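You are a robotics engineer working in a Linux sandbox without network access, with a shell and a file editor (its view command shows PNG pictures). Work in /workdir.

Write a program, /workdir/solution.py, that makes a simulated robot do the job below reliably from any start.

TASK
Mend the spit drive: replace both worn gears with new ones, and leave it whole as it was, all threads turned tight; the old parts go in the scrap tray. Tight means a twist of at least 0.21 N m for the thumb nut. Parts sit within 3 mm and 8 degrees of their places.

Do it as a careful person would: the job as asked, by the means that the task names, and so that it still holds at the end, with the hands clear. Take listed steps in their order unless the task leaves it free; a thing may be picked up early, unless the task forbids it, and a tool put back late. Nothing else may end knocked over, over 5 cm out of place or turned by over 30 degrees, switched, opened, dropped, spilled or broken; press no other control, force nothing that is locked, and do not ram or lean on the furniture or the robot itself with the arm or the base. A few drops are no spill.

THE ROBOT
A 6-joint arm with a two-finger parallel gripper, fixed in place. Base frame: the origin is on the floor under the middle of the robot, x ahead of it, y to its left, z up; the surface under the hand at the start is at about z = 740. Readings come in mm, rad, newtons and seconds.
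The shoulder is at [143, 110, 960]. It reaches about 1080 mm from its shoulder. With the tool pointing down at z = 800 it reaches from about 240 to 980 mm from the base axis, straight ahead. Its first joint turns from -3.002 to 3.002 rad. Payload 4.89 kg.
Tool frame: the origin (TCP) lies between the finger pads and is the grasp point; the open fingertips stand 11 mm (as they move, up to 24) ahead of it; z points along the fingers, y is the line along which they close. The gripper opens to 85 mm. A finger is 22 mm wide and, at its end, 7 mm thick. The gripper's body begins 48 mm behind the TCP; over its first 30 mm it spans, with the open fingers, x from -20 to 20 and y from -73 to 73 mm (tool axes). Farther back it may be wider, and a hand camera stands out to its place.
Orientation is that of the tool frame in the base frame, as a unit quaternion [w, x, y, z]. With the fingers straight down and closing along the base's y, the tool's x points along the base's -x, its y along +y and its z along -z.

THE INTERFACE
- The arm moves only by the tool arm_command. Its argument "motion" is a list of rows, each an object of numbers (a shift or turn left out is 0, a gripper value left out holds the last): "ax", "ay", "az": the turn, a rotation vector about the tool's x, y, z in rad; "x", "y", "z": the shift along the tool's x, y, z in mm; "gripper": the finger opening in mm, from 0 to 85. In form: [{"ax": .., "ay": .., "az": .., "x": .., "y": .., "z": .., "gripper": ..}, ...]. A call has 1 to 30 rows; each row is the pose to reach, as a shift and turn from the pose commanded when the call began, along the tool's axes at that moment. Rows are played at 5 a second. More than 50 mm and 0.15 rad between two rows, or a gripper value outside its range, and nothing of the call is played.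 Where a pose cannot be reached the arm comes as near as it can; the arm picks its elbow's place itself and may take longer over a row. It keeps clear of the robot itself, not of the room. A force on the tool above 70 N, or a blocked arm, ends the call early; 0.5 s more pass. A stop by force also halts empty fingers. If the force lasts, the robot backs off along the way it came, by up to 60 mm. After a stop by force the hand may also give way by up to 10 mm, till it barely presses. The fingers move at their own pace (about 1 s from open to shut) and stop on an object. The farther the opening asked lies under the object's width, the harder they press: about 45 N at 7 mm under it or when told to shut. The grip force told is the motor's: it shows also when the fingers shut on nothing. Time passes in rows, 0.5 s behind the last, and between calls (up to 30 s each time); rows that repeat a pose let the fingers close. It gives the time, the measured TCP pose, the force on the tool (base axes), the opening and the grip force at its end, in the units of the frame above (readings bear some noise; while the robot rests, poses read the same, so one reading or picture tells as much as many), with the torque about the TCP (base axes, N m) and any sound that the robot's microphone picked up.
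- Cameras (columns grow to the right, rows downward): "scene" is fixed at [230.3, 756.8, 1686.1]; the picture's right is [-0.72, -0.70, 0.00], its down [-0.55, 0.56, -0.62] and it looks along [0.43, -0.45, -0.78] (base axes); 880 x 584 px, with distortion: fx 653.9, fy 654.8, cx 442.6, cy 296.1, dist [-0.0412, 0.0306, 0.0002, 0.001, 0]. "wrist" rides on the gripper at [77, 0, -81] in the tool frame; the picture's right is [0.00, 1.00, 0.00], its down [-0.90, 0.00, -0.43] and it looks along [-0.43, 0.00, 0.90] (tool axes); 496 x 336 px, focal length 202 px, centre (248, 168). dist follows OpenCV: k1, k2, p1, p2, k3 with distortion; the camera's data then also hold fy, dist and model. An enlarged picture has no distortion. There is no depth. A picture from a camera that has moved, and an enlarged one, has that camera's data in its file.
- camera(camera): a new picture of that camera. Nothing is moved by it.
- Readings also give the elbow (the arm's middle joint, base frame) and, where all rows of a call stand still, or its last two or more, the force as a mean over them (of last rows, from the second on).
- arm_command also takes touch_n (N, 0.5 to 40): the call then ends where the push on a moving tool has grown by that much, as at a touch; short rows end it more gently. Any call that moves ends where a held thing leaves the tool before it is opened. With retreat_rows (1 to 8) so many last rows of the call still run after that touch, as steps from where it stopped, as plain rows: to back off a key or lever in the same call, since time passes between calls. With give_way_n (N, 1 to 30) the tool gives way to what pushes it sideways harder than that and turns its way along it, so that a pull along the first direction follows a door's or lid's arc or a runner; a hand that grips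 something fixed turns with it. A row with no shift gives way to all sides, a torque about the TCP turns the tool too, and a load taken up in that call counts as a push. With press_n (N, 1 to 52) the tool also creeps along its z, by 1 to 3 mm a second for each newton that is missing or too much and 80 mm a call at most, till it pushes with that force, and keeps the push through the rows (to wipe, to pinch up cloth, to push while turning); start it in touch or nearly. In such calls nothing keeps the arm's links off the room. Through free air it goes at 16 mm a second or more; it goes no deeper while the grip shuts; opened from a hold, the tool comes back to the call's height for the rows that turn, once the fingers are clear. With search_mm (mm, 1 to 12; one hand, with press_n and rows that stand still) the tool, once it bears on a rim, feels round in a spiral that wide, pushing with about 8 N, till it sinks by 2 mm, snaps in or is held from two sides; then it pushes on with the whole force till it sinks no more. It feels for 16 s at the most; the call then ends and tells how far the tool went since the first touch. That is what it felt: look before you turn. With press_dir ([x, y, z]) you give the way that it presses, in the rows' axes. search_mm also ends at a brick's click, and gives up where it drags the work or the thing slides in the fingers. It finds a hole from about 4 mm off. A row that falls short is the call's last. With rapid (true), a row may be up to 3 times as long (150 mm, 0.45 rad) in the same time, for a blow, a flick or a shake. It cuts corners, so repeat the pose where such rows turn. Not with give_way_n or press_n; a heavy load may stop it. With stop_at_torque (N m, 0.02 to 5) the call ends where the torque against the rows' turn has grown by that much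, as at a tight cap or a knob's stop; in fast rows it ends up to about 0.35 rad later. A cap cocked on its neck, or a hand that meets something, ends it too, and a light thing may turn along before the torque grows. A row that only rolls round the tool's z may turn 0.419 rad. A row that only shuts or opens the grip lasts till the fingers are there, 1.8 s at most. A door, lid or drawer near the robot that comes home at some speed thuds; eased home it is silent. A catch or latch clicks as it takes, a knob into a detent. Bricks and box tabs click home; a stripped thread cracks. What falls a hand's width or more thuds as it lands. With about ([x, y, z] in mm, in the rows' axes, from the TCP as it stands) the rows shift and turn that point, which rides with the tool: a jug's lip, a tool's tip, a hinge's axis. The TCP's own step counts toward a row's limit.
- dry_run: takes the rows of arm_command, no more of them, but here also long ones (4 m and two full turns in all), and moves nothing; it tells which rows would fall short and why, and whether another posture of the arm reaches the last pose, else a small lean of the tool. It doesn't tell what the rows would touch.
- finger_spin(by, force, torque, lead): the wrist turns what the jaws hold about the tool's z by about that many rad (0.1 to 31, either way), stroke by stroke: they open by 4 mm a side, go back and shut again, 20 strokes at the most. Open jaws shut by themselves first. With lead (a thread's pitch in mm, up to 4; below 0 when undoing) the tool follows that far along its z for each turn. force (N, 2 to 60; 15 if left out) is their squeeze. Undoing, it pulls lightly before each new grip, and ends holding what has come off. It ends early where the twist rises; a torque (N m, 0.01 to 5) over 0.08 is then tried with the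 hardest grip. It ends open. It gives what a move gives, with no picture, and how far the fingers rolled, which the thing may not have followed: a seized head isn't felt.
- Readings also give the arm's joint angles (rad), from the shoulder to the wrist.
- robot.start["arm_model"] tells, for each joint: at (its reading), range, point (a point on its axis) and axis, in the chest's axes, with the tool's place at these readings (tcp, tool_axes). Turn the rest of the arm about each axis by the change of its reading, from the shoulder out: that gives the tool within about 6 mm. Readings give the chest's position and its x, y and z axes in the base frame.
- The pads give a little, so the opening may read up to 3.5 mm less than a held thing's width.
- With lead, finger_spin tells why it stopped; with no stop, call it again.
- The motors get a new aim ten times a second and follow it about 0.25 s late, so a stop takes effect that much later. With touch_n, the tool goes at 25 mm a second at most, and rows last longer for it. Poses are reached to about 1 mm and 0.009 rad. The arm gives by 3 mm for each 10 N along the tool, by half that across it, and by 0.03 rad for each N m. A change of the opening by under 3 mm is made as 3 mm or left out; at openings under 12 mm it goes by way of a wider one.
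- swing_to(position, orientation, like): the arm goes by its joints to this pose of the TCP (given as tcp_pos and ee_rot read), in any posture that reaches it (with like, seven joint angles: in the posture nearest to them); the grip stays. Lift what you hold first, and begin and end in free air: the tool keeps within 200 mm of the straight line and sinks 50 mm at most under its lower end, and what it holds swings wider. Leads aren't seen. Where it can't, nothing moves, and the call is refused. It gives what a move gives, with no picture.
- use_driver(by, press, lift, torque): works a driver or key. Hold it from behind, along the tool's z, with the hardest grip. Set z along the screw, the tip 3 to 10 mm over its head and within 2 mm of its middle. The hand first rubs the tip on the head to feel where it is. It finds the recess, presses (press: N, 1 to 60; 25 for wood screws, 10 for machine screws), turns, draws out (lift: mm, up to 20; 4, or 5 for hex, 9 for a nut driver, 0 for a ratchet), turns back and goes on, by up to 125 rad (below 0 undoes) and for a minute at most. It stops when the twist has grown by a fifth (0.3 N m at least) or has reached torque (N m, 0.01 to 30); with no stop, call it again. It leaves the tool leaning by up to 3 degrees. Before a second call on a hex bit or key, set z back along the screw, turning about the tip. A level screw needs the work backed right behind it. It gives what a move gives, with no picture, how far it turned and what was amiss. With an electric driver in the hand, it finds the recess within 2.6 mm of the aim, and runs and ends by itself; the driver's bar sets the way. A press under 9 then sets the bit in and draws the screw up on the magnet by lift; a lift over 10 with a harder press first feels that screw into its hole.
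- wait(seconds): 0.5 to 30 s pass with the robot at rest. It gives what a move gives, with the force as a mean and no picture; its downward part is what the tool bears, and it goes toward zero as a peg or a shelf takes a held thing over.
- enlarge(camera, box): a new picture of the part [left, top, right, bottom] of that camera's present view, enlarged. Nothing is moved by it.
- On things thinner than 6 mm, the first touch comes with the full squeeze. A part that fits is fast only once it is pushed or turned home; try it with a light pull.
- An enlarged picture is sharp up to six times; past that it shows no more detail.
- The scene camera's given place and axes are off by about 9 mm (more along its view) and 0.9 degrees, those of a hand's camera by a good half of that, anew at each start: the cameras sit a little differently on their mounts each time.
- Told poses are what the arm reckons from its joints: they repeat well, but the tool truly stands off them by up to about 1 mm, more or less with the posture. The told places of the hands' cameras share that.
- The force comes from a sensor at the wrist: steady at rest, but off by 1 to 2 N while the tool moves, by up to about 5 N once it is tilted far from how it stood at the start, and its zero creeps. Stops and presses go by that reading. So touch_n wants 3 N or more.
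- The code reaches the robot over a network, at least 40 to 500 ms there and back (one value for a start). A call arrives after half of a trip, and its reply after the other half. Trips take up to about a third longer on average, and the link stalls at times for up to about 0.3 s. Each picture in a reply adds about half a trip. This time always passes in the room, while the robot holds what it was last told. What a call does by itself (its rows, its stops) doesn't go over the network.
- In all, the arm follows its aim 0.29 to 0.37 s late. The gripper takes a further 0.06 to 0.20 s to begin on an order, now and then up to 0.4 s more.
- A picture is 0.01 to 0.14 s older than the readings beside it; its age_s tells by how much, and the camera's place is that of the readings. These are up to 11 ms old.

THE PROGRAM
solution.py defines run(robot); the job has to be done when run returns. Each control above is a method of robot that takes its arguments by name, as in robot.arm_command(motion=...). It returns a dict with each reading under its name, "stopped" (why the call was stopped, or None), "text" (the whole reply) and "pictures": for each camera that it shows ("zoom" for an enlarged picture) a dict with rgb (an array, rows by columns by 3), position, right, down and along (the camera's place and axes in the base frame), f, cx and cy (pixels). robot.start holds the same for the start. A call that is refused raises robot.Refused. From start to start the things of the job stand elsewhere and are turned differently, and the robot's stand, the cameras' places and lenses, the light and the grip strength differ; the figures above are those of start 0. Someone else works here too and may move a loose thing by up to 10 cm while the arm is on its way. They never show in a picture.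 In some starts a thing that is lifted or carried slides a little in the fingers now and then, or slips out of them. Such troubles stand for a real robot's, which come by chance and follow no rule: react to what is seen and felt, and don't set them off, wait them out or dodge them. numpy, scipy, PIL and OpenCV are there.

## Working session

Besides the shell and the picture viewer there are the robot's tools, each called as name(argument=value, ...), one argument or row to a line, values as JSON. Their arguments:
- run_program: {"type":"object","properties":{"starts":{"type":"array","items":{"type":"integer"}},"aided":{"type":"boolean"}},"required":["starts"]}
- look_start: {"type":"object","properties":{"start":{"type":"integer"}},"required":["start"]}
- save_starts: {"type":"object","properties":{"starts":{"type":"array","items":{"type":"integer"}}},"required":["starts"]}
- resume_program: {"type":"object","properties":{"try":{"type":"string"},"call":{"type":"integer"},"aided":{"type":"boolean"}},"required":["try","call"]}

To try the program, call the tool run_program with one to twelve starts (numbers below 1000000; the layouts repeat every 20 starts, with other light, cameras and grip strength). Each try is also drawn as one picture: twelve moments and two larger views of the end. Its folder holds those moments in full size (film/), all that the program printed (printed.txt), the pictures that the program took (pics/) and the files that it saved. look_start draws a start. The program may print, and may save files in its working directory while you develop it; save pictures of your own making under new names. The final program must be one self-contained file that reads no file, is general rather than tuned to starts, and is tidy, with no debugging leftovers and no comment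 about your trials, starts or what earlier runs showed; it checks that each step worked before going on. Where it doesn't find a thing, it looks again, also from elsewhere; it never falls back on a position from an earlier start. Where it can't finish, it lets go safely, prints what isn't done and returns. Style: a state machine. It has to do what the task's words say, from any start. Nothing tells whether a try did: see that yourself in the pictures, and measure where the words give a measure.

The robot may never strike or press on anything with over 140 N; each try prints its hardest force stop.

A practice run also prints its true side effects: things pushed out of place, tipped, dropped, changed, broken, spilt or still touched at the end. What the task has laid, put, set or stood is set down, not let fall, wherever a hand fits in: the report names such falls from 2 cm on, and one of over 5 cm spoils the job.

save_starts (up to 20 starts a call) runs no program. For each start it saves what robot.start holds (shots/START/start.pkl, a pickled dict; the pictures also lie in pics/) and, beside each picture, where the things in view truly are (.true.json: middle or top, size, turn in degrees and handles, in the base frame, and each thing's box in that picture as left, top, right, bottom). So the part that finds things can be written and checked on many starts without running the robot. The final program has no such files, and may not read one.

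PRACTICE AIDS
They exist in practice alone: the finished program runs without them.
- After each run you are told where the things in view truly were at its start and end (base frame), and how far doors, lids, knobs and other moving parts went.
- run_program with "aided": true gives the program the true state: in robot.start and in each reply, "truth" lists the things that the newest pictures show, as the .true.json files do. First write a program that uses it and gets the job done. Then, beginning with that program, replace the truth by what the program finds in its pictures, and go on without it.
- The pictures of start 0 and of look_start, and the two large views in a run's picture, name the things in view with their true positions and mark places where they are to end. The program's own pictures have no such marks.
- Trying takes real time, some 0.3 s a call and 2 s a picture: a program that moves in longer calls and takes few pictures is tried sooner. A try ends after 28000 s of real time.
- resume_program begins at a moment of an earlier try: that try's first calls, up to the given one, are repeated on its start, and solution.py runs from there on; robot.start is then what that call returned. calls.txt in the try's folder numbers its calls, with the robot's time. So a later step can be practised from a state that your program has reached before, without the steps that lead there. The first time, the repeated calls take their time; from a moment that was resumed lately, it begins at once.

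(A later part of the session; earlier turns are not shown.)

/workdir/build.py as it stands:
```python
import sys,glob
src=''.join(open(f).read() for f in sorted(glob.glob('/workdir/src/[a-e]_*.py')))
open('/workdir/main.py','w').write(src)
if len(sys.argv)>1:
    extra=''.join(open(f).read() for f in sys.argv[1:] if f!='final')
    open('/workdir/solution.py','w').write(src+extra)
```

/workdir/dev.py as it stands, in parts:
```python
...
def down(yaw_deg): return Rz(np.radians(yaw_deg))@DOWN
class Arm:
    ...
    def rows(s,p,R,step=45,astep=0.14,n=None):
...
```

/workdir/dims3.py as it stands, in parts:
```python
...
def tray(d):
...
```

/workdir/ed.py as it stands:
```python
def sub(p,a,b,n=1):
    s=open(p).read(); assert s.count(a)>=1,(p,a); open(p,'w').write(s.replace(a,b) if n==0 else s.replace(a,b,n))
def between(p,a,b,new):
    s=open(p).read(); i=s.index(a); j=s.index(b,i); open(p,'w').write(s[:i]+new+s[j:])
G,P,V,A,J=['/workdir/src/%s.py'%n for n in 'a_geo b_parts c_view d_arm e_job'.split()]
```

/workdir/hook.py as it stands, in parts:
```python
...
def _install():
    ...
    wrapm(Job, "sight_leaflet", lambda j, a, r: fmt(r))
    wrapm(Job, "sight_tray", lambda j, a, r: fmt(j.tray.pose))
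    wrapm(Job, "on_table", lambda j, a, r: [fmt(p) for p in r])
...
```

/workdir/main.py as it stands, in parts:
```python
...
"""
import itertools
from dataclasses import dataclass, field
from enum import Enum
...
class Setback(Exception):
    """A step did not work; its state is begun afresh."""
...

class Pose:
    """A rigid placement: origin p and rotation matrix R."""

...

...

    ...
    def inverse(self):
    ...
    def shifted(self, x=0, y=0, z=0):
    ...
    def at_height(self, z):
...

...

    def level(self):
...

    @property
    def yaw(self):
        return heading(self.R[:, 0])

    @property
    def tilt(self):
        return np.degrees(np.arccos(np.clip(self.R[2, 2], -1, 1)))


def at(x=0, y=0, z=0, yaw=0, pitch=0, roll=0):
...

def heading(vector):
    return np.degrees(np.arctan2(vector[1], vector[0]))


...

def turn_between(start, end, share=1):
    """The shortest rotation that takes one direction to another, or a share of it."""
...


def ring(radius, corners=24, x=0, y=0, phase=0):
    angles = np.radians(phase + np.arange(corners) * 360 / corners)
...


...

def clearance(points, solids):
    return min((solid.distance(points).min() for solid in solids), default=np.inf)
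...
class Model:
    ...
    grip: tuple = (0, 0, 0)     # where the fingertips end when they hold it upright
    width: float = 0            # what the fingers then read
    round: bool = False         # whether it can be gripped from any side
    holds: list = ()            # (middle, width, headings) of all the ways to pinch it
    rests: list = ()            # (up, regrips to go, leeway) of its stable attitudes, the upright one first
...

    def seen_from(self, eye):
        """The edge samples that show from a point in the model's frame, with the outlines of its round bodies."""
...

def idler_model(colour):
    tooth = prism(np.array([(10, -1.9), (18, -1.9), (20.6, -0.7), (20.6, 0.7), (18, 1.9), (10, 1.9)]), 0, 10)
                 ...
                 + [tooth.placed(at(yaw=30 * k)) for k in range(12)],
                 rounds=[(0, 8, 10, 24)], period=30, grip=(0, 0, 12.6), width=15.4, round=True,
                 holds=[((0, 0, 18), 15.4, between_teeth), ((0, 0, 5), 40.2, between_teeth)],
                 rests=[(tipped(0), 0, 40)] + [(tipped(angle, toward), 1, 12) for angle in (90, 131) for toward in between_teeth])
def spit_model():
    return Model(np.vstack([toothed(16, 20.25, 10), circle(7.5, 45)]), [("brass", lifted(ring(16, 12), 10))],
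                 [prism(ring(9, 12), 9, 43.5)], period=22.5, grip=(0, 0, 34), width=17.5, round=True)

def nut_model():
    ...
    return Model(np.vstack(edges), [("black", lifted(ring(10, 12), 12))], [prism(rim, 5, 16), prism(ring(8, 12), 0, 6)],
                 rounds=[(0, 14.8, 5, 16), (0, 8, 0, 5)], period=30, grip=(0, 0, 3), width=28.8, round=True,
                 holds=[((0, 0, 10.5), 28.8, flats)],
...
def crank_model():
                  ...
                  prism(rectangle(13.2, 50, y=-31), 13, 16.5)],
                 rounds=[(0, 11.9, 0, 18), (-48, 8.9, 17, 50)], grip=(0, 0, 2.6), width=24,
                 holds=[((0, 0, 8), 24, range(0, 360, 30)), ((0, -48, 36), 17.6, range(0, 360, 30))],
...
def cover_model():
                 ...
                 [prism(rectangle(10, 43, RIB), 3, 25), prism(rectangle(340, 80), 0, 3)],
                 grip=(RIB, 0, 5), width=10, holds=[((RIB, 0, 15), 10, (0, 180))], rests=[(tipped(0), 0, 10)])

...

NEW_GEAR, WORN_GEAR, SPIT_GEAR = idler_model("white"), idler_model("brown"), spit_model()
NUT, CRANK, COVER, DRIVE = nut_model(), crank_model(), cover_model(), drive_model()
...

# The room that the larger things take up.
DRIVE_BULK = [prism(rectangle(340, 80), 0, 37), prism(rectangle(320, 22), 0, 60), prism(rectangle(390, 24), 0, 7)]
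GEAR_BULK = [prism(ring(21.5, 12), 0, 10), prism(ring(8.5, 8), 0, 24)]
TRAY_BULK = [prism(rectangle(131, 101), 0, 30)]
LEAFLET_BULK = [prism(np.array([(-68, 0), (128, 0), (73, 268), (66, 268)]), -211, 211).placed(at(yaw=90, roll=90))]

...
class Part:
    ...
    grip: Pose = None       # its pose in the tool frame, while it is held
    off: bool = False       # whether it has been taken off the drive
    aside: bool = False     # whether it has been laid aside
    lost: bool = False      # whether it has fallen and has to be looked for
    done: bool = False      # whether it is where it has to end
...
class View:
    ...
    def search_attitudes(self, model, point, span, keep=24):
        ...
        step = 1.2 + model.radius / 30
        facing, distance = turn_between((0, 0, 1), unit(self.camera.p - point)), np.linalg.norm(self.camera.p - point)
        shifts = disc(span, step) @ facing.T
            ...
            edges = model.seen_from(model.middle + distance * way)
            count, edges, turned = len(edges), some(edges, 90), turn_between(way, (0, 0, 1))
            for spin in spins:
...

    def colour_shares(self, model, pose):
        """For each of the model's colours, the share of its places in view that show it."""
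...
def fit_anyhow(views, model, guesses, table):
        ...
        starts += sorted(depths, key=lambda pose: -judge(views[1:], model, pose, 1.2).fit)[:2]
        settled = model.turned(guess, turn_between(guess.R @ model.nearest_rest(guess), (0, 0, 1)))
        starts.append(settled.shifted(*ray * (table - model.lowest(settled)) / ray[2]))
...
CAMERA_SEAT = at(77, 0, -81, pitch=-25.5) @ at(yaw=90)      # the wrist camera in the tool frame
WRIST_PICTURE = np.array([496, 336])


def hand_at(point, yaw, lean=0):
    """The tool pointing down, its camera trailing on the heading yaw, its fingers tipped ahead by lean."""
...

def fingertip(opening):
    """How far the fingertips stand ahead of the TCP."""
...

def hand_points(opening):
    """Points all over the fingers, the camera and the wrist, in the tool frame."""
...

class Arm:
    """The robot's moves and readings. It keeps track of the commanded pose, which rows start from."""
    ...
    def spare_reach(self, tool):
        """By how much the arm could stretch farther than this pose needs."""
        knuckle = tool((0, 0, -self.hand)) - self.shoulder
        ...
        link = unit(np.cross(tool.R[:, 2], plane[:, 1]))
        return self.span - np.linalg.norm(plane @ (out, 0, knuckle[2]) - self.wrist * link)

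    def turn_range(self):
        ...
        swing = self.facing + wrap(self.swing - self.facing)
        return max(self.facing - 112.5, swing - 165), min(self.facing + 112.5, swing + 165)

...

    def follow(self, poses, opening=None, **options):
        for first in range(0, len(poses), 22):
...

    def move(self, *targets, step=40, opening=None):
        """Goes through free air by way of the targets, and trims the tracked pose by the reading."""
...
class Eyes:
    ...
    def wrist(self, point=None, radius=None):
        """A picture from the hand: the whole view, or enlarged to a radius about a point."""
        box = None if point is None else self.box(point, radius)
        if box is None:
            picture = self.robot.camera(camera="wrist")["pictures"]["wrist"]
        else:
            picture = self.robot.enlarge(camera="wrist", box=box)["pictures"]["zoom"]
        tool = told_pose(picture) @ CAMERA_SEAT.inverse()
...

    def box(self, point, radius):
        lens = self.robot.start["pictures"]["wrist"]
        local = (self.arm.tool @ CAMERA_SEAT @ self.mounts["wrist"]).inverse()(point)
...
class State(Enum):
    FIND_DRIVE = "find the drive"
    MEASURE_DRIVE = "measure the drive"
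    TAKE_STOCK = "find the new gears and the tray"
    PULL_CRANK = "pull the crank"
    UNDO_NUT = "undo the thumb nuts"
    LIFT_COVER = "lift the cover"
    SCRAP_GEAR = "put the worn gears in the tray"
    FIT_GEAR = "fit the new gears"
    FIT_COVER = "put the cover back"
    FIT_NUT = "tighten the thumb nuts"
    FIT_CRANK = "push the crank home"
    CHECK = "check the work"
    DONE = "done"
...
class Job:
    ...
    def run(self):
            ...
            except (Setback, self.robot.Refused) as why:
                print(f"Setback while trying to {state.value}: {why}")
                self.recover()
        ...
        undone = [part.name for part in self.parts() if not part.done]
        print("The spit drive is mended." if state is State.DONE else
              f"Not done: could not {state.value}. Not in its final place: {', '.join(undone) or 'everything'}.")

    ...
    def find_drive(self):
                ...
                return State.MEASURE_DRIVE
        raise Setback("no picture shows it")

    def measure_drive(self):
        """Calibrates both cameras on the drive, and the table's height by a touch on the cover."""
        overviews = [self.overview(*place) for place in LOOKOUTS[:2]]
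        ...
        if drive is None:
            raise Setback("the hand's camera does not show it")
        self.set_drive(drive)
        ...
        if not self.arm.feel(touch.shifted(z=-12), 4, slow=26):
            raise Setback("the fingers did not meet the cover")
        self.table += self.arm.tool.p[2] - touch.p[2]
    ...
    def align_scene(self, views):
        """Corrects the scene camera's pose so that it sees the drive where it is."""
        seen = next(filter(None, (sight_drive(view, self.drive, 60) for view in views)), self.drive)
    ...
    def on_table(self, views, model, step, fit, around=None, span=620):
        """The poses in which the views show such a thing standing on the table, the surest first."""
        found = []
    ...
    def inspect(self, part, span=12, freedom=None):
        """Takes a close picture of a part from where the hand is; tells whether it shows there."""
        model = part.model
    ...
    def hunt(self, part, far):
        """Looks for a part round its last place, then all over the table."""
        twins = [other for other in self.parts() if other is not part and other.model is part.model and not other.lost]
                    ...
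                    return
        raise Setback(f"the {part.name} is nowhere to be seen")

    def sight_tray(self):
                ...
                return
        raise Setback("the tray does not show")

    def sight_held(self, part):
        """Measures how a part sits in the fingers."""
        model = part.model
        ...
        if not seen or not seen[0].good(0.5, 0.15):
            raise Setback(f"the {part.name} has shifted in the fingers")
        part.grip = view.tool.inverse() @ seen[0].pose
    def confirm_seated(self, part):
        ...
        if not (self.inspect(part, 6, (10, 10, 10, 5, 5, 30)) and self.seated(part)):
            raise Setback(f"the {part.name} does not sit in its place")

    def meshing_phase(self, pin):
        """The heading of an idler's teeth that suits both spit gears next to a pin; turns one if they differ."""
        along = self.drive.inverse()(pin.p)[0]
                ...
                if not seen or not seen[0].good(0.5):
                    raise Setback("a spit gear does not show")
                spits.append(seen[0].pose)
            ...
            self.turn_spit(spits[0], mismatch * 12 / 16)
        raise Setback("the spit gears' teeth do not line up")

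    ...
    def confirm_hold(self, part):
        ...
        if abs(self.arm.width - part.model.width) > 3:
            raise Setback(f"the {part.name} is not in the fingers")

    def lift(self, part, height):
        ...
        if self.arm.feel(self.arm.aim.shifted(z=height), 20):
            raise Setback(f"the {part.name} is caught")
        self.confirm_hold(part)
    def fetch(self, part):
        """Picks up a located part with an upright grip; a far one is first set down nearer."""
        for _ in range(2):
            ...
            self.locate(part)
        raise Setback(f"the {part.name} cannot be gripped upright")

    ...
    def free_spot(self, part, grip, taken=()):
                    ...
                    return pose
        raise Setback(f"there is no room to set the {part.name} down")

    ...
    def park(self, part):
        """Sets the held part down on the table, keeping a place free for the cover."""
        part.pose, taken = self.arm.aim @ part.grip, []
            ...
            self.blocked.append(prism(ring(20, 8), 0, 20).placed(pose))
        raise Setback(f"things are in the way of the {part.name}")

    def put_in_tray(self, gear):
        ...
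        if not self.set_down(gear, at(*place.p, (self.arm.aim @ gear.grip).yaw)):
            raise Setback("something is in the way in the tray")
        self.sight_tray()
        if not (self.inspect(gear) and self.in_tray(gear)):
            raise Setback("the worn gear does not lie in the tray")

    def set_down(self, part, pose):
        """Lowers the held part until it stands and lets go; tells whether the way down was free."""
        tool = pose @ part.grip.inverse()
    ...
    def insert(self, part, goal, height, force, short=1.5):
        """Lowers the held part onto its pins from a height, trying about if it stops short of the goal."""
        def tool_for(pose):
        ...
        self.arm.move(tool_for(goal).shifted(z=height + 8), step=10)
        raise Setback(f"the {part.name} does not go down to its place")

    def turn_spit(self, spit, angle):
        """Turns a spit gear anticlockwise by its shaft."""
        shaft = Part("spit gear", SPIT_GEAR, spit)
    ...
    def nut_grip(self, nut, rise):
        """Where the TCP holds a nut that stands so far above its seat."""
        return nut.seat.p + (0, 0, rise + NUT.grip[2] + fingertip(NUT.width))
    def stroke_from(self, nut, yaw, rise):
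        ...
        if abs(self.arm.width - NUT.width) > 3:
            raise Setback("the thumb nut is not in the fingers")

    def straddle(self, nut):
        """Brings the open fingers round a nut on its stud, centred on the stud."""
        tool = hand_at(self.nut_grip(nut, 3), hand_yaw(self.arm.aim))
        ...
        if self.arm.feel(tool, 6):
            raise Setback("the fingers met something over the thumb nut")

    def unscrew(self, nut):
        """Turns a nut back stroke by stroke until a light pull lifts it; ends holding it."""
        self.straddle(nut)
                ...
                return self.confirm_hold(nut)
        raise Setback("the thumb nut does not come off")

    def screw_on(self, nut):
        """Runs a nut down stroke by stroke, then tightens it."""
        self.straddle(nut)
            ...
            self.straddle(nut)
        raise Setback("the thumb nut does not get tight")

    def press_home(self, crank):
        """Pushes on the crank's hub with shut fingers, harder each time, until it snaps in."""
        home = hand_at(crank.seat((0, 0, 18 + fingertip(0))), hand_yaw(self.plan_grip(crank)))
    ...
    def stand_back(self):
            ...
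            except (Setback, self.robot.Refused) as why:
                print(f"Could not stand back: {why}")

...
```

```bash
cd /workdir && cp -r src src_bak019 && cat > /tmp/e1.py <<'EOF'
import sys; sys.path.insert(0,'/workdir')
from ed import *
sub(G,"import itertools\n","import functools\nimport itertools\n")
sub(G,"def clearance(points, solids):",'''def box(length, width, thick, floor, top):
    """The floor and the four walls of an open box."""
    sides = [rectangle(length, thick, y=side * (width - thick) / 2) for side in (1, -1)]
    ends = [rectangle(thick, width, x=side * (length - thick) / 2) for side in (1, -1)]
    return [prism(rectangle(length, width), 0, floor)] + [prism(wall, 0, top) for wall in sides + ends]


def placed(solids, pose):
    return [solid.placed(pose) for solid in solids]


def clearance(points, solids):''')
sub(G,"def heading(vector):",'''def angle_between(a, b):
    return np.degrees(np.arctan2(np.linalg.norm(np.cross(a, b), axis=-1), (np.multiply(a, b)).sum(axis=-1)))


def heading(vector):''')
sub(G,"return np.degrees(np.arccos(np.clip(self.R[2, 2], -1, 1)))","return angle_between(self.R[2], UP)")
sub(G,"class Pose:\n","UP = np.array([0.0, 0.0, 1.0])\n\n\nclass Pose:\n")
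between(G,"def turn_between","def ring",'''def turn_between(start, end):
    """The shortest rotation that takes one direction to another."""
    axis = unit(np.cross(start, end) + (1e-7, 0, 0))
    return Rotation.from_rotvec(angle_between(start, end) * axis, degrees=True).as_matrix()


''')
sub(P,"    width: float = 0            # what the fingers then read\n","")
sub(P,"of all the ways to pinch it","of the ways to pinch it, the usual one first")
sub(P,"    def seen_from(self, eye):",'''    @property
    def width(self):
        return self.holds[0][1]

    @property
    def upright(self):
        return self.rests[0][0]

    def seen_from(self, eye):''')
sub(P,"def idler_model(colour):","def idler_model(colour, across):")
sub(P," width=15.4,",""); sub(P,"((0, 0, 5), 40.2,","((0, 0, 5), across,")
sub(P,"width=17.5, round=True)","round=True,\n                 holds=[((0, 0, 40), 17.5, (0,))])")
sub(P," width=28.8,",""); sub(P," width=24,",""); sub(P," width=10,","")
sub(P,'idler_model("white"), idler_model("brown")','idler_model("white", 40.2), idler_model("brown", 36.5)')
between(P,"# The room that the larger","GEAR_BULK",'''# The room that the larger things take up, roughly and in detail.
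DRIVE_BULK = [prism(rectangle(340, 80), 0, 37), prism(rectangle(320, 22), 0, 60), prism(rectangle(390, 24), 0, 7)]
DRIVE_DETAIL = box(340, 80, 3, 5, 34) + DRIVE_BULK[2:] + [
    prism(ring(radius, 12, x), 0, top) for places, radius, top in
    ((SPITS, 26, 18), (SPITS, 9, 53), ((CRANK_SHAFT,), 20, 18), ((CRANK_SHAFT,), 9, 48), ((CRANK_SHAFT,), 6, 58),
     (STUDS, 8, 34), (STUDS, 4, 55), (PINS, 3.5, 22)) for x in places]
''')
sub(P,"TRAY_BULK = [prism(rectangle(131, 101), 0, 30)]\n","TRAY_BULK, TRAY_DETAIL = [prism(rectangle(131, 101), 0, 30)], box(131, 101, 3, TRAY_FLOOR, 30)\n")
sub(P,"    off: bool = False       # whether it has been taken off the drive\n","    width: float = 0        # how wide it is where it is held\n    off: bool = False       # whether it has been moved from its place in the drive\n")
sub(P,"whether it has fallen and has to be looked for","whether it has to be looked for")

sub(V,"turn_between((0, 0, 1), unit(self.camera.p - point))","turn_between(UP, self.camera.p - point)")
sub(V,"turn_between(way, (0, 0, 1))","turn_between(way, UP)")
sub(V,"model.nearest_rest(guess), (0, 0, 1))","model.nearest_rest(guess), UP)")
sub(V,"    def colour_shares(self",'''    def search_cover(self):
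        """The poses of the cover that would put its corners on those of the largest red patch."""
        patches, _ = cv2.findContours(self.colours["red"].astype(np.uint8), cv2.RETR_EXTERNAL, cv2.CHAIN_APPROX_SIMPLE)
        hull = cv2.convexHull(max(patches, key=cv2.contourArea)) if patches else []
        if len(hull) < 4:
            return []
        corners = (cv2.approxPolyN(hull, 4).reshape(-1, 2)[::-1] - self.centre) / self.focal
        poses = []
        for first in range(4):
            _, turns, shifts, _ = cv2.solvePnPGeneric(lifted(rectangle(340, 80), 0), np.roll(corners, first, axis=0),
                                                      np.eye(3), None, flags=cv2.SOLVEPNP_IPPE)
            poses += [self.camera @ Pose(shift.ravel(), cv2.Rodrigues(turn)[0]) @ at(z=-3) for turn, shift in zip(turns, shifts)]
        return [pose for pose in poses if np.isfinite(pose.p).all()]

    def colour_shares(self''')

sub(A,"def fingertip(opening):",'''def backed(tool, distance):
    return tool @ at(z=-distance)


def fingertip(opening):''')
between(A,"def hand_points","class Arm",'''@functools.lru_cache(maxsize=64)
def hand_points(opening, fine=False):
    """Points all over the fingers, the camera and the wrist, in the tool frame; if fine, dense on the fingertips."""
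    points = [lifted(ring(44, 10), z) for z in range(-260, -79, 45)]
    for low, high in finger_boxes(opening) + [((45, -25, -125), (105, 25, -58))]:
        spacing = 5 if fine and high[2] > -5 else 16
        ticks = [np.linspace(a, b, 2 + int((b - a) / spacing)) for a, b in zip(low, high)]
        points.append(np.array(list(itertools.product(*ticks))))
    return np.vstack(points)


''')
sub(A,'"""By how much the arm could stretch farther than this pose needs."""','"""How far a pose lies within the arm\'s reach, on the far side or on the near one."""')
sub(A,"return self.span - np.linalg.norm(plane @ (out, 0, knuckle[2]) - self.wrist * link)\n",
"""stretch = np.linalg.norm(plane @ (out, 0, knuckle[2]) - self.wrist * link)
        return min(self.span - stretch, np.linalg.norm(knuckle[:2]) - NEAREST)

    def within_reach(self, tool):
        \"\"\"The pose, drawn toward the middle of the arm's range until it is reached with ease.\"\"\"
        middle = self.shoulder[:2] + 0.7 * self.span * unit((tool.p - self.shoulder)[:2])
        poses = [tool.shifted(*share * (middle - tool.p[:2])) for share in np.linspace(0, 1, 40)]
        return next((pose for pose in poses if self.spare_reach(pose) > 15), poses[-1])

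    def reaches(self, *poses):
        \"\"\"Whether the arm would get to the last pose by way of the others, as it is now posed.\"\"\"
        return "fall short" not in self.robot.dry_run(motion=self.rows(poses))["text"]
""")
sub(A,"WRIST_PICTURE = np.array([496, 336])\n","WRIST_PICTURE = np.array([496, 336])\nNEAREST = 295           # how near the wrist may come to the first joint's axis\nMOST_TURN = 112.5       # how far the hand may turn to either side of the heading that it faces\n")
sub(A,"max(self.facing - 112.5, swing - 165), min(self.facing + 112.5, swing + 165)","max(self.facing - MOST_TURN, swing - 165), min(self.facing + MOST_TURN, swing + 165)")
between(A,"    def follow(self","    def move(self",'''    def rows(self, poses, opening=None):
        shifts = [self.aim.inverse() @ pose for pose in poses]
        fingers = {} if opening is None else {"gripper": float(opening)}
        return [dict(zip(("x", "y", "z", "ax", "ay", "az"), np.r_[shift.p, Rotation.from_matrix(shift.R).as_rotvec()].tolist()),
                     **fingers) for shift in shifts]

    def follow(self, poses, opening=None, **options):
        batches = [poses[first:first + 22] for first in range(0, len(poses), 22)]
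        return all(self.play(self.rows(batch, opening), batch[-1], **options) for batch in batches)

''')
sub(A,"box = None if point is None else self.box(point, radius)\n        if box is None:","frame = None if point is None else self.frame(point, radius)\n        if frame is None:")
sub(A,"box=box)","box=frame)"); sub(A,"    def box(self, point, radius):\n",'    def frame(self, point, radius):\n        """The part of the hand\'s picture that shows a radius about a point; None if that is most of it."""\n')
EOF
python3 /tmp/e1.py && git diff --stat 2>/dev/null; mv src/e_job.py /tmp/e_job_old.py
cat > src/e_bench.py <<'EOF'

# ---------------------------------------------------------------------------- planning

HOVER = 45              # how far back from its grip the hand looks at a part
PLAY = 14               # how much wider than a part the fingers open
TIGHT_PLAY = 9          # the same for a part that has fallen among other things
MOST_LEAN = 62          # how far off the vertical the hand may point
CAMERA_LEAN = 37        # the same with its camera underneath
PINCHES = ((0, 9), (0, 5), (5, 5), (-5, 5), (8, 3), (-8, 3))    # places on a pad: across it, and back from its tip


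def awkwardness(up):
    """By how much the hand leans too far, given the vertical in the axes of a hand that points down."""
    return np.maximum(angle_between(up, UP) - MOST_LEAN, 0) + np.maximum(90 - CAMERA_LEAN - angle_between(up, (1, 0, 0)), 0)


class Bench:
    """What is known of the table and the things on it, and the grips, places and ways planned from that."""

    def __init__(self, arm):
        self.arm = arm
        self.table = TABLE
        self.drive = None       # the drive's frame
        self.front = None       # the same place, with the robot toward -y
        self.views = []         # pictures of the table as it was found
        self.leaflet = self.tray = self.crank = self.cover = self.held = None
        self.nuts, self.worn, self.new = [], [], []
        self.blocked = []       # places on the table that turned out not to be free
        self.chance = np.random.default_rng(0)

    def set_drive(self, drive):
        self.drive = drive.level().at_height(self.table)
        behind = self.drive.inverse()(self.arm.shoulder)[1] > 0
        self.front = self.drive @ at(yaw=180 * behind)
        self.arm.facing = wrap(self.front.yaw + 90)

    def parts(self):
        return [part for part in [self.crank, self.cover] + self.nuts + self.worn + self.new if part]

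    def obstacles(self, but=None, fine=False):
        solids = placed(DRIVE_DETAIL if fine else DRIVE_BULK, self.drive)
        solids += placed(LEAFLET_BULK, self.leaflet) if self.leaflet else []
        solids += placed(TRAY_DETAIL if fine else TRAY_BULK, self.tray) if self.tray else []
        for part in self.parts():
            if part is not but and part is not self.held and not part.lost:
                solids += placed(GEAR_BULK if part in self.new + self.worn else part.model.solids, part.pose)
        return solids

    def table_top(self):
        return Solid(UP[None], np.array([self.table]))

    def over(self, x, y, z):
        """The hand, square and pointing down, over a place in front of the drive."""
        return self.arm.within_reach(hand_at(self.front((x, y, z)), self.arm.facing))

    def mounted(self, part, pose=None):
        """Whether a part is on its pin, stud or shafts, though maybe not all the way down."""
        pose = pose or part.pose
        return part.seat is not None and apart(pose, part.seat) < 6 and pose.tilt < 15

    def seated(self, part):
        square = part.model.round or abs(wrap(part.pose.yaw - part.seat.yaw)) < 6
        return apart(part.pose, part.seat) < 2.5 and abs(part.pose.p[2] - part.seat.p[2]) < 1.8 and part.pose.tilt < 5 and square

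    def in_tray(self, part):
        x, y, z = self.tray.inverse()(part.pose(part.model.middle))
        return abs(x) < 58 and abs(y) < 43 and z < 28

    def stands(self, part):
        """Whether a part can be taken by its usual grip: from its place in the drive, or upright from the table."""
        model, mounted = part.model, self.mounted(part)
        if not mounted and (angle_between(model.upright, part.pose.R[2]) > 8 or model.lowest(part.pose) > self.table + 3):
            return False
        tool = self.plan_grip(part)
        if not model.round and abs(wrap(hand_yaw(part.seat @ part.pose.inverse() @ tool) - self.arm.facing)) > 100:
            return False
        return mounted or (self.room(tool, model.width + PLAY, self.obstacles(part)) > 2 and self.arm.spare_reach(tool) > 0)

    def resting(self, model, pose):
        """How a part stands on the table at a pose's place and heading."""
        standing = at(*pose.p, pose.yaw) @ Pose(R=turn_between(model.upright, UP))
        return standing.shifted(z=self.table - model.lowest(standing))

    def room(self, tool, opening, solids, fine=False):
        """How near the open hand comes to the solids on its way in to a pose."""
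        points = hand_points(opening, fine)
        return clearance(np.vstack([backed(tool, way)(points) for way in (0, 20, HOVER)]), solids)

    def plan_way(self, target, opening):
        """The lowest clear route for the hand, and what it holds, to a pose."""
        arm, solids = self.arm, self.obstacles() + [self.table_top()]
        points = hand_points(round(opening))
        if self.held:
            points = np.vstack([points, self.held.grip(self.held.model.surface)])
        need = min(10, clearance(arm.aim(points), solids) - 1, clearance(target(points), solids) - 1)

        def room(route):
            poses = [pose for leg in zip((arm.aim,) + route, route) for pose in arm.between(*leg, 25)]
            return min(clearance(np.vstack([pose(points) for pose in poses]), solids),
                       min(arm.spare_reach(pose) for pose in poses) + 10)

        heights = max(arm.aim.p[2], target.p[2]) + np.array([0, 20, 45, 80, 130])
        detour = self.over(0, -120, 130)
        routes = [(target,)] + [(arm.aim.at_height(z), target.at_height(z), target) for z in heights]
        routes += [(arm.aim.at_height(z), detour.at_height(z), target.at_height(z), target) for z in heights]
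        return next((route for route in routes if room(route) >= need), None) or max(routes, key=room)

    def plan_grip(self, part, yaw=None):
        """The tool's pose for a part's usual grip: clear of its neighbours, leaning only to gain reach."""
        model, facing = part.model, self.arm.facing

        def tool_at(yaw, lean):
            slant = np.sin(np.radians(lean))
            tips = part.pose @ at(*model.grip, yaw - part.pose.yaw) @ at(11 * slant, 0, 11 * slant)
            return backed(tips @ hand_at((0, 0, 0), 0, lean), fingertip(model.width))

        if not model.round:
            return tool_at(facing + wrap(part.pose.yaw + 90 - facing, 180), 0)
        if yaw is not None or self.mounted(part):
            return tool_at(facing if yaw is None else yaw, 0)
        solids = self.obstacles(part)

        def cost(option):
            tool = tool_at(*option)
            spare = min(self.arm.spare_reach(tool.shifted(z=z)) for z in (0, HOVER))
            return (20 * max(0, 12 - self.room(tool, model.width + PLAY, solids)) + 30 * max(0, 10 - spare)
                    + option[1] + abs(option[0] - facing) / 10)

        if cost((facing, 0)) == 0:
            return tool_at(facing, 0)
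        return tool_at(*min(itertools.product(facing + np.arange(-90, 91, 15), range(0, CAMERA_LEAN, 6)), key=cost))

    def pinches(self, part):
        """All the ways to pinch a part as it lies: their cost, its pose in the tool frame, and its width there."""
        model = part.model
        for middle, width, headings in model.holds:
            fingers = finger_solids(Pose(), width + 3) + finger_solids(Pose(), width + TIGHT_PLAY)
            for closing, approach in itertools.product(headings, range(0, 360, 15)):
                pads = hand_at(middle, closing - 90, approach)
                hand = part.pose @ pads @ DOWN
                if awkwardness(hand.R[2]) > 0 or abs(wrap(hand.yaw - self.arm.facing)) > MOST_TURN:
                    continue
                for across, depth in PINCHES:
                    grip = (pads @ at(across, 0, depth - fingertip(width))).inverse()
                    body = grip(model.edges[:, :3])
                    if body[:, 2].min() > -42 and clearance(body, fingers) > 0.5:
                        yield hand.tilt / 2 + 3 * abs(across) + 3 * (9 - depth), grip, width

    def plan_rescue(self, part):
        """The tool's pose and the width for picking up a tumbled part so that it can be set down nearer upright."""
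        solids = self.obstacles(part, fine=True) + [self.table_top()]
        options = [(cost + self.plan_rest(part, grip, width)[0] + self.chance.uniform(0, 15), part.pose @ grip.inverse(), width)
                   for cost, grip, width in self.pinches(part)]
        best, least = None, np.inf
        for cost, tool, width in sorted(options, key=lambda option: option[0]):
            if cost >= least:
                break
            if min(self.arm.spare_reach(pose) for pose in (tool, backed(tool, HOVER), tool.shifted(z=60))) > 5:
                room = self.room(tool, width + TIGHT_PLAY, solids, fine=True)
                cost += 25 * max(0, 2.5 - room) + 150 * max(0, -room)
                if cost < least and self.arm.reaches(self.over(0, -120, 130), tool):
                    best, least = (tool, width), cost
        if best is None:
            raise Setback(f"the {part.name} cannot be reached")
        return best

    def plan_rest(self, part, grip, width):
        """The best way to set down a part held so: its cost, the regrips still to go, and its pose over the origin."""
        model, facing, held = part.model, self.arm.facing, DOWN @ grip
        ups, regrips, leeways = (np.repeat(column, 3, axis=0) for column in zip(*model.rests))
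        ups = ups @ held.R.T
        tipping = np.minimum(leeways * np.tile((0, 0.5, 1), len(model.rests)), angle_between(ups, UP))
        leans = angle_between(ups, UP) - tipping
        ups = np.column_stack([unit(ups[:, :2]) * np.sin(np.radians(leans))[:, None], np.cos(np.radians(leans))])
        falls = (held(model.edges[:, :3]) @ ups.T).min(axis=0) - (DOWN(hand_points(width + PLAY)) @ ups.T).min(axis=0)
        costs = 100 * regrips + 2 * tipping + leans / 2 + 50 * awkwardness(ups) + 15 * np.maximum(falls + 1, 0)
        best = costs.argmin()
        hand = Pose(R=turn_between(ups[best], UP))
        wanted = 0 if model.round or regrips[best] else wrap(hand.yaw + part.seat.yaw - (hand @ held).yaw - facing)
        pose = at(yaw=facing + np.clip(wanted, -95, 95) - hand.yaw) @ hand @ held
        return costs[best] + max(0, abs(wanted) - 90), regrips[best], Pose((0, 0, pose.p[2] - model.lowest(pose)), pose.R)

    def free_spot(self, part, taken=()):
        """The nearest pose on bare table for the part as it is held, with room for the hand and to grip the others."""
        model, hand = part.model, hand_points(part.width + PLAY)
        solids = self.obstacles(part) + self.blocked + list(taken)
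        gears = [solid for gear in self.new if gear is not part for solid in placed(GEAR_BULK, gear.pose)]
        _, regrips, attitude = self.plan_rest(part, part.grip, part.width)
        start = self.front.inverse()(part.pose.p)
        places = itertools.product(range(-380, 381, 20), range(-330, -60, 20), (0, -25, 25, -55, 55))
        places = sorted(places, key=lambda place: np.hypot(*place[:2] - start[:2]) + 4 * abs(place[2]))
        for margin in (110, 70, 35, 15)[0 if regrips else 2:]:
            for x, y, turn in places:
                pose = at(*self.front((x, y, 0)), turn) @ attitude
                tool, body = pose @ part.grip.inverse(), pose(model.surface)
                if (clearance(body, solids) > margin and clearance(body, gears) > min(1.5 * margin, margin + 20)
                        and self.arm.spare_reach(hand_at(pose(model.grip) + 90 * UP, 0)) > max(40, margin)
                        and min(self.arm.spare_reach(tool), self.arm.spare_reach(backed(tool, HOVER))) > 20
                        and abs(wrap(hand_yaw(tool) - self.arm.facing)) < MOST_TURN and clearance(tool(hand), solids) > 10
                        and self.bare(pose, model) and self.arm.reaches(self.over(0, -120, 130), tool)):
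                    return pose
        raise Setback(f"there is no room to set the {part.name} down")

    def bare(self, pose, model):
        points = lifted(pose(np.vstack([model.surface, model.surround]))[:, :2], self.table)
        return np.max([view.has("wood", points) for view in self.views], axis=0).mean() > 0.97

    def tray_spot(self, gear):
        """Where a worn gear is to stand in the tray, clear of the other one."""
        others = [other.pose(other.model.middle) for other in self.worn if other is not gear and self.in_tray(other)]
        places = [self.tray((side * x, y, TRAY_FLOOR)) for x, y in ((27, 0), (38, 20), (38, -20)) for side in (1, -1)]
        place = max(places, key=lambda place: min([47] + [np.linalg.norm((place - other)[:2]) for other in others]))
        return at(*place, (self.arm.aim @ gear.grip).yaw)
EOF
cat > src/f_worker.py <<'EOF'

# ---------------------------------------------------------------------------- looking and handling

TIGHT = 0.45            # N m for the thumb nuts, well over the 0.21 that they need
LOOKOUTS = ((-230, -150), (170, -150), (-30, -270), (-400, -80), (350, -80), (-80, -30))


class Worker(Bench):
    """The skills that the job is made of. Each checks its own work and raises Setback if that failed."""

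    def __init__(self, robot):
        super().__init__(Arm(robot))
        self.robot = robot
        self.eyes = Eyes(robot, self.arm)

    # ------------------------------------------------------------------ looking

    def overview(self, x, y):
        tool = self.over(x, y, 285)
        self.arm.move(self.arm.aim.at_height(max(self.arm.aim.p[2], tool.p[2])), tool, opening=85)
        return self.eyes.wrist()

    def look_from(self, point, height, turn=0, opening=None):
        """Brings the hand over a point, so far above the table."""
        self.travel(self.arm.within_reach(hand_at((*point[:2], self.table + height), self.arm.facing + turn)), opening)

    def align_scene(self, views):
        """Corrects the scene camera's pose so that it sees the drive where it is."""
        seen = next(filter(None, (sight_drive(view, self.drive, 60) for view in views)), self.drive)
        self.eyes.mounts["scene"] = views[0].told.inverse() @ self.drive @ seen.inverse() @ views[0].told
        self.eyes.woods["scene"] = views[0].wood
        for view in views:
            view.camera = view.told @ self.eyes.mounts["scene"]

    def sight_leaflet(self):
        starts = [seen.pose.at_height(self.table) for view in self.views[-3:]
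                  for seen in sightings(view, LEAFLET, self.front @ at(y=220), 350, 10, 25, UPRIGHT, keep=2)]
        best = max((refine(self.views, LEAFLET, pose, FLAT, 8) for pose in starts), key=lambda seen: seen.fit, default=None)
        return best.pose if best and best.good(0.3, 0.2) else None

    def on_table(self, views, model, step, fit, around=None, span=620):
        """The poses in which the views show such a thing standing on the table, the surest first."""
        found = []
        for view in views:
            for seen in sightings(view, model, around or self.front, span, step, keep=4):
                amid_wood = view.has("wood", seen.pose(model.surround)).mean()
                if seen.good(fit, 0.5) and amid_wood > 0.25 and self.arm.spare_reach(hand_at(seen.pose.p, 0)) > -250:
                    found.append((seen.fit * seen.shown + 0.3 * amid_wood + 0.3 * bool(view.tool), seen.pose))
        poses = []
        for _, pose in sorted(found, key=lambda entry: -entry[0]):
            if all(apart(pose, other) > 1.5 * model.radius for other in poses):
                poses.append(pose)
        return poses

    def sight_tray(self):
        for height in (150, 280):
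            self.look_from(self.tray.p, height)
            poses = self.on_table([self.eyes.wrist()], TRAY, 4, 0.5, self.tray, 170)
            if poses:
                carried = at(*poses[0].p, self.tray.yaw + wrap(poses[0].yaw - self.tray.yaw, 180))
                for gear in self.worn:
                    if gear is not self.held and self.in_tray(gear):
                        gear.pose = carried @ self.tray.inverse() @ gear.pose
                self.tray = carried
                return
        raise Setback("the tray does not show")

    def accept(self, part, seen, fit):
        """Takes a sighting for a part's pose, if it is good and not of something else that is known to be there."""
        middle = seen.pose(part.model.middle)
        if seen.good(fit) and (self.mounted(part, seen.pose) or clearance(middle, self.obstacles(part, fine=True)) > 0):
            part.pose, part.lost = seen.pose, False
            return True
        return False

    def inspect(self, part, span=12):
        """Takes a close picture of a part from where the hand is; tells whether it shows there."""
        model = part.model
        view = self.eyes.wrist(part.pose(model.middle), 1.15 * model.radius + span)
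        freedom = (10, 10, 10, 5, 5, 30) if part.off and self.mounted(part) else (30, 30, 1, 4, 4, 30) if model is CRANK else FLAT
        seen = sightings(view, model, part.pose, span, 1 + model.radius / 60, 6 if model is COVER else 25, freedom, keep=2)
        return bool(seen) and self.accept(part, seen[0], 0.45)

    def examine(self, part, point):
        """Looks closely at a point from two sides; tells whether the part lies there, whichever way up."""
        model, views, guesses = part.model, [], []
        for turn in (20, -20) if model is COVER else (38, -38):
            self.look_from(point, max(110, point[2] - self.table + 75) + model.radius * (1 if model is COVER else 0.5), turn, 85)
            views.append(self.eyes.wrist(point, 1.15 * model.radius + 30))
            if not guesses:
                starts = views[0].search_cover() if model is COVER else views[0].search_attitudes(model, point, 25)
                guesses = distinct(model, [refine(views, model, pose, LOOSE, 3.5) for pose in starts], 6)
                if not guesses or not guesses[0].good(0.4, 0.2):
                    return False
        seen = fit_anyhow(views, model, [guess.pose for guess in guesses], self.table)
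        return max(view.colour_shares(model, seen.pose)[0] for view in views) > 0.5 and self.accept(part, seen, 0.45)

    def spots(self, view, part):
        """Points at which a picture shows a patch of a part's colour that nothing known explains, the likeliest first."""
        model, eye, ticks = part.model, view.camera.p, np.arange(-450, 451, 5)
        grid = lifted(np.stack(np.meshgrid(ticks, ticks), axis=-1).reshape(-1, 2) + eye[:2], self.table + 10)

        def blurred(values, width):
            return cv2.GaussianBlur(values.reshape(len(ticks), -1), (0, 0), width / 5).ravel()

        def hidden(solids):
            return np.any([solid.hides(grid, eye) for solid in solids] + [np.zeros(len(grid), bool)], axis=0)

        bulk = placed(DRIVE_BULK[:1], self.drive) + placed(TRAY_BULK, self.tray)
        known = placed(LEAFLET_BULK, self.leaflet) if self.leaflet else []
        known += [solid for other in self.parts() if other not in (part, self.cover) and not other.lost
                  for solid in placed(GEAR_BULK if other in self.new + self.worn else other.model.solids, other.pose)]
        tint = view.has(model.probes[0][0], grid)
        weight = view.shows(grid) * ~hidden(known) * (1 - 0.4 * hidden(bulk))
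        scores = blurred(tint * weight, model.radius / 2) - 0.5 * blurred(tint, 1.5 * model.radius)
        scores *= 0.5 + 0.5 * np.exp(-np.linalg.norm((grid - part.pose.p)[:, :2], axis=1) / 150)
        points, solids = [], self.obstacles(part, fine=True) + [self.table_top()]
        while len(points) < 3 and scores.max() > 0.06:
            peak = grid[scores.argmax()]
            scores[np.linalg.norm(grid - peak, axis=1) < 20 + model.radius] = 0
            ray = peak + np.arange(90, -1, -3)[:, None] * unit(eye - peak)
            points.append(ray[np.argmax(np.min([solid.distance(ray) for solid in solids], axis=0) < 10.5)])
        return points

    def hunt(self, part):
        """Looks for a part round its last place, then all over the table."""
        model, tried = part.model, []
        for point, height in [(part.pose.p, 170 + 0.7 * model.radius)] + [(self.front((*place, 0)), 285) for place in LOOKOUTS]:
            self.look_from(point, height, opening=85)
            view = self.eyes.wrist()
            standing = self.on_table([view], model, 3, 0.55, self.resting(model, at(*point)), 400) if model.round else []
            for spot in [pose(model.middle) for pose in standing] + self.spots(view, part):
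                new = all(np.linalg.norm(spot - other) > 20 for other in tried)
                if new and clearance(spot, self.obstacles(part, fine=True)) > 0 and self.arm.spare_reach(hand_at(spot, 0)) > -200:
                    tried.append(spot)
                    if self.examine(part, spot):
                        return
        raise Setback(f"the {part.name} is nowhere to be seen")

    def locate(self, part):
        """Brings the open hand over a part and measures its pose; hunts for it and sets it upright if need be."""
        for _ in range(10):
            if part.lost:
                self.hunt(part)
            if part in self.worn and self.in_tray(part):
                return
            if not self.stands(part):
                self.set_upright(part)
                continue
            before = part.pose = part.pose if self.mounted(part) else self.resting(part.model, part.pose)
            self.travel(backed(self.plan_grip(part), HOVER), part.model.width + PLAY)
            part.lost = not self.inspect(part)
            if not part.lost and apart(before, part.pose) < 8:
                return
        raise Setback(f"the {part.name} does not get to stand in view")

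    def sight_held(self, part):
        """Measures how a part sits in the fingers."""
        model = part.model
        view = self.eyes.wrist((self.arm.tool @ part.grip)(model.middle), 1.15 * model.radius + 6)
        seen = sightings(view, model, view.tool @ part.grip, 4, 1, 3 if model is COVER else 15, FREE, keep=2)
        if not seen or not seen[0].good(0.5, 0.15):
            raise Setback(f"the {part.name} has shifted in the fingers")
        part.grip = view.tool.inverse() @ seen[0].pose

    def confirm_seated(self, part):
        part.pose = part.seat
        if not (self.inspect(part, 6) and self.seated(part)):
            raise Setback(f"the {part.name} does not sit in its place")

    def meshing_phase(self, pin):
        """The heading of an idler's teeth that suits both spit gears next to a pin; turns one if they differ."""
        along = self.drive.inverse()(pin.p)[0]
        for _ in range(3):
            self.look_from(pin.p, 110, opening=45)
            view, spits = self.eyes.wrist(pin.p, 52), []
            for x in sorted(SPITS, key=lambda x: abs(x - along))[:2]:
                seen = sightings(view, SPIT_GEAR, self.drive @ at(x, 0, GEAR_SEAT), 2, 1, keep=1)
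                if not seen or not seen[0].good(0.5):
                    raise Setback("a spit gear does not show")
                spits.append(seen[0].pose)
            spits.sort(key=lambda spit: -abs(wrap(spit.yaw - self.drive.yaw, 22.5)))
            phases = [15 - wrap(spit.yaw - self.drive.yaw, 22.5) * 16 / 12 for spit in spits]
            mismatch = wrap(phases[0] - phases[1], 30)
            if abs(mismatch) < 6:
                return self.drive.yaw + phases[1] + mismatch / 2
            self.turn_spit(spits[0], mismatch * 12 / 16)
        raise Setback("the spit gears' teeth do not line up")

    # ------------------------------------------------------------------ picking and placing

    def travel(self, target, opening=None):
        self.arm.move(*self.plan_way(target, max(self.arm.width, opening or 0)), opening=opening)
        if self.held:
            self.confirm_hold(self.held)

    def grasp(self, part, tool=None, width=None):
        """Moves the open fingers in round a part and shuts them; by its usual grip unless another is given."""
        tool, part.width = tool or self.plan_grip(part), width or part.model.width
        self.arm.move(backed(tool, HOVER), backed(tool, 24), step=15)
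        if self.arm.feel(tool, 6, slow=12 if width else 0) and np.linalg.norm(self.arm.aim.p - tool.p) > 2.5:
            raise Setback(f"the fingers met something on their way to the {part.name}")
        self.arm.grip(0)
        part.grip = self.arm.aim.inverse() @ part.pose
        self.confirm_hold(part)

    def holding(self):
        return self.held is not None and abs(self.arm.width - self.held.width) <= 3

    def confirm_hold(self, part):
        self.held = part
        if not self.holding():
            raise Setback(f"the {part.name} is not in the fingers")

    def lift(self, part, height):
        """Lifts the held part straight up: gently, except for the crank, whose push fit takes a firm pull."""
        part.off, top = True, self.arm.aim.shifted(z=height)
        if part is self.crank and self.mounted(part):
            self.arm.follow(self.arm.between(self.arm.aim, top, 6))
        elif self.arm.feel(top, 20):
            raise Setback(f"the {part.name} is caught")
        self.confirm_hold(part)

    def fetch(self, part):
        """Picks up a located part with an upright grip; a far one is first set down nearer."""
        for _ in range(2):
            self.grasp(part)
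            self.lift(part, 45 if self.mounted(part) else 25)
            if (part.grip.inverse() @ DOWN).tilt < 3:
                return
            self.park(part)
            self.locate(part)
        raise Setback(f"the {part.name} cannot be gripped upright")

    def set_upright(self, part):
        """Picks up a part that has tumbled or is hemmed in, and sets it down upright or a step nearer to that."""
        tool, width = self.plan_rescue(part)
        self.travel(backed(tool, HOVER), width + TIGHT_PLAY)
        part.lost = True
        self.grasp(part, tool, width)
        self.lift(part, 50)
        self.park(part)
        part.lost = True

    def park(self, part):
        """Sets the held part down on the table, keeping a place free for the cover."""
        cover, taken = self.cover, []
        if not cover.off:
            cover.grip, cover.width = self.plan_grip(cover).inverse() @ cover.pose, COVER.width
            taken = placed(COVER.solids, self.free_spot(cover))
        part.pose = self.arm.aim @ part.grip
        for _ in range(3):
            pose = self.free_spot(part, taken)
            if self.set_down(part, pose):
                part.lost = not self.stands(part)
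                return
            self.blocked.append(prism(ring(20, 8), 0, 20).placed(at(*pose.p[:2], self.table)))
        raise Setback(f"things are in the way of the {part.name}")

    def put_in_tray(self, gear):
        self.sight_tray()
        if not self.set_down(gear, self.tray_spot(gear)):
            raise Setback("something is in the way in the tray")
        self.sight_tray()
        gear.lost = not self.inspect(gear)
        if gear.lost or not self.in_tray(gear):
            raise Setback("the worn gear does not lie in the tray")

    def set_down(self, part, pose):
        """Lowers the held part until it stands and lets go; tells whether the way down was free."""
        tool = pose @ part.grip.inverse()
        self.travel(tool.shifted(z=40))
        self.arm.feel(tool.shifted(z=-8), 4, slow=13)
        if self.arm.tool.p[2] > tool.p[2] + 9:
            self.arm.move(tool.shifted(z=50))
            return False
        self.let_go(part)
        part.pose = pose
        return True

    def let_go(self, part):
        part.pose, self.held = self.arm.aim @ part.grip, None
        self.arm.grip(part.width + PLAY)
        self.arm.move(backed(self.arm.aim, HOVER), step=15)

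    # ------------------------------------------------------------------ fitting

    def insert(self, part, goal, height, force, short=1.5):
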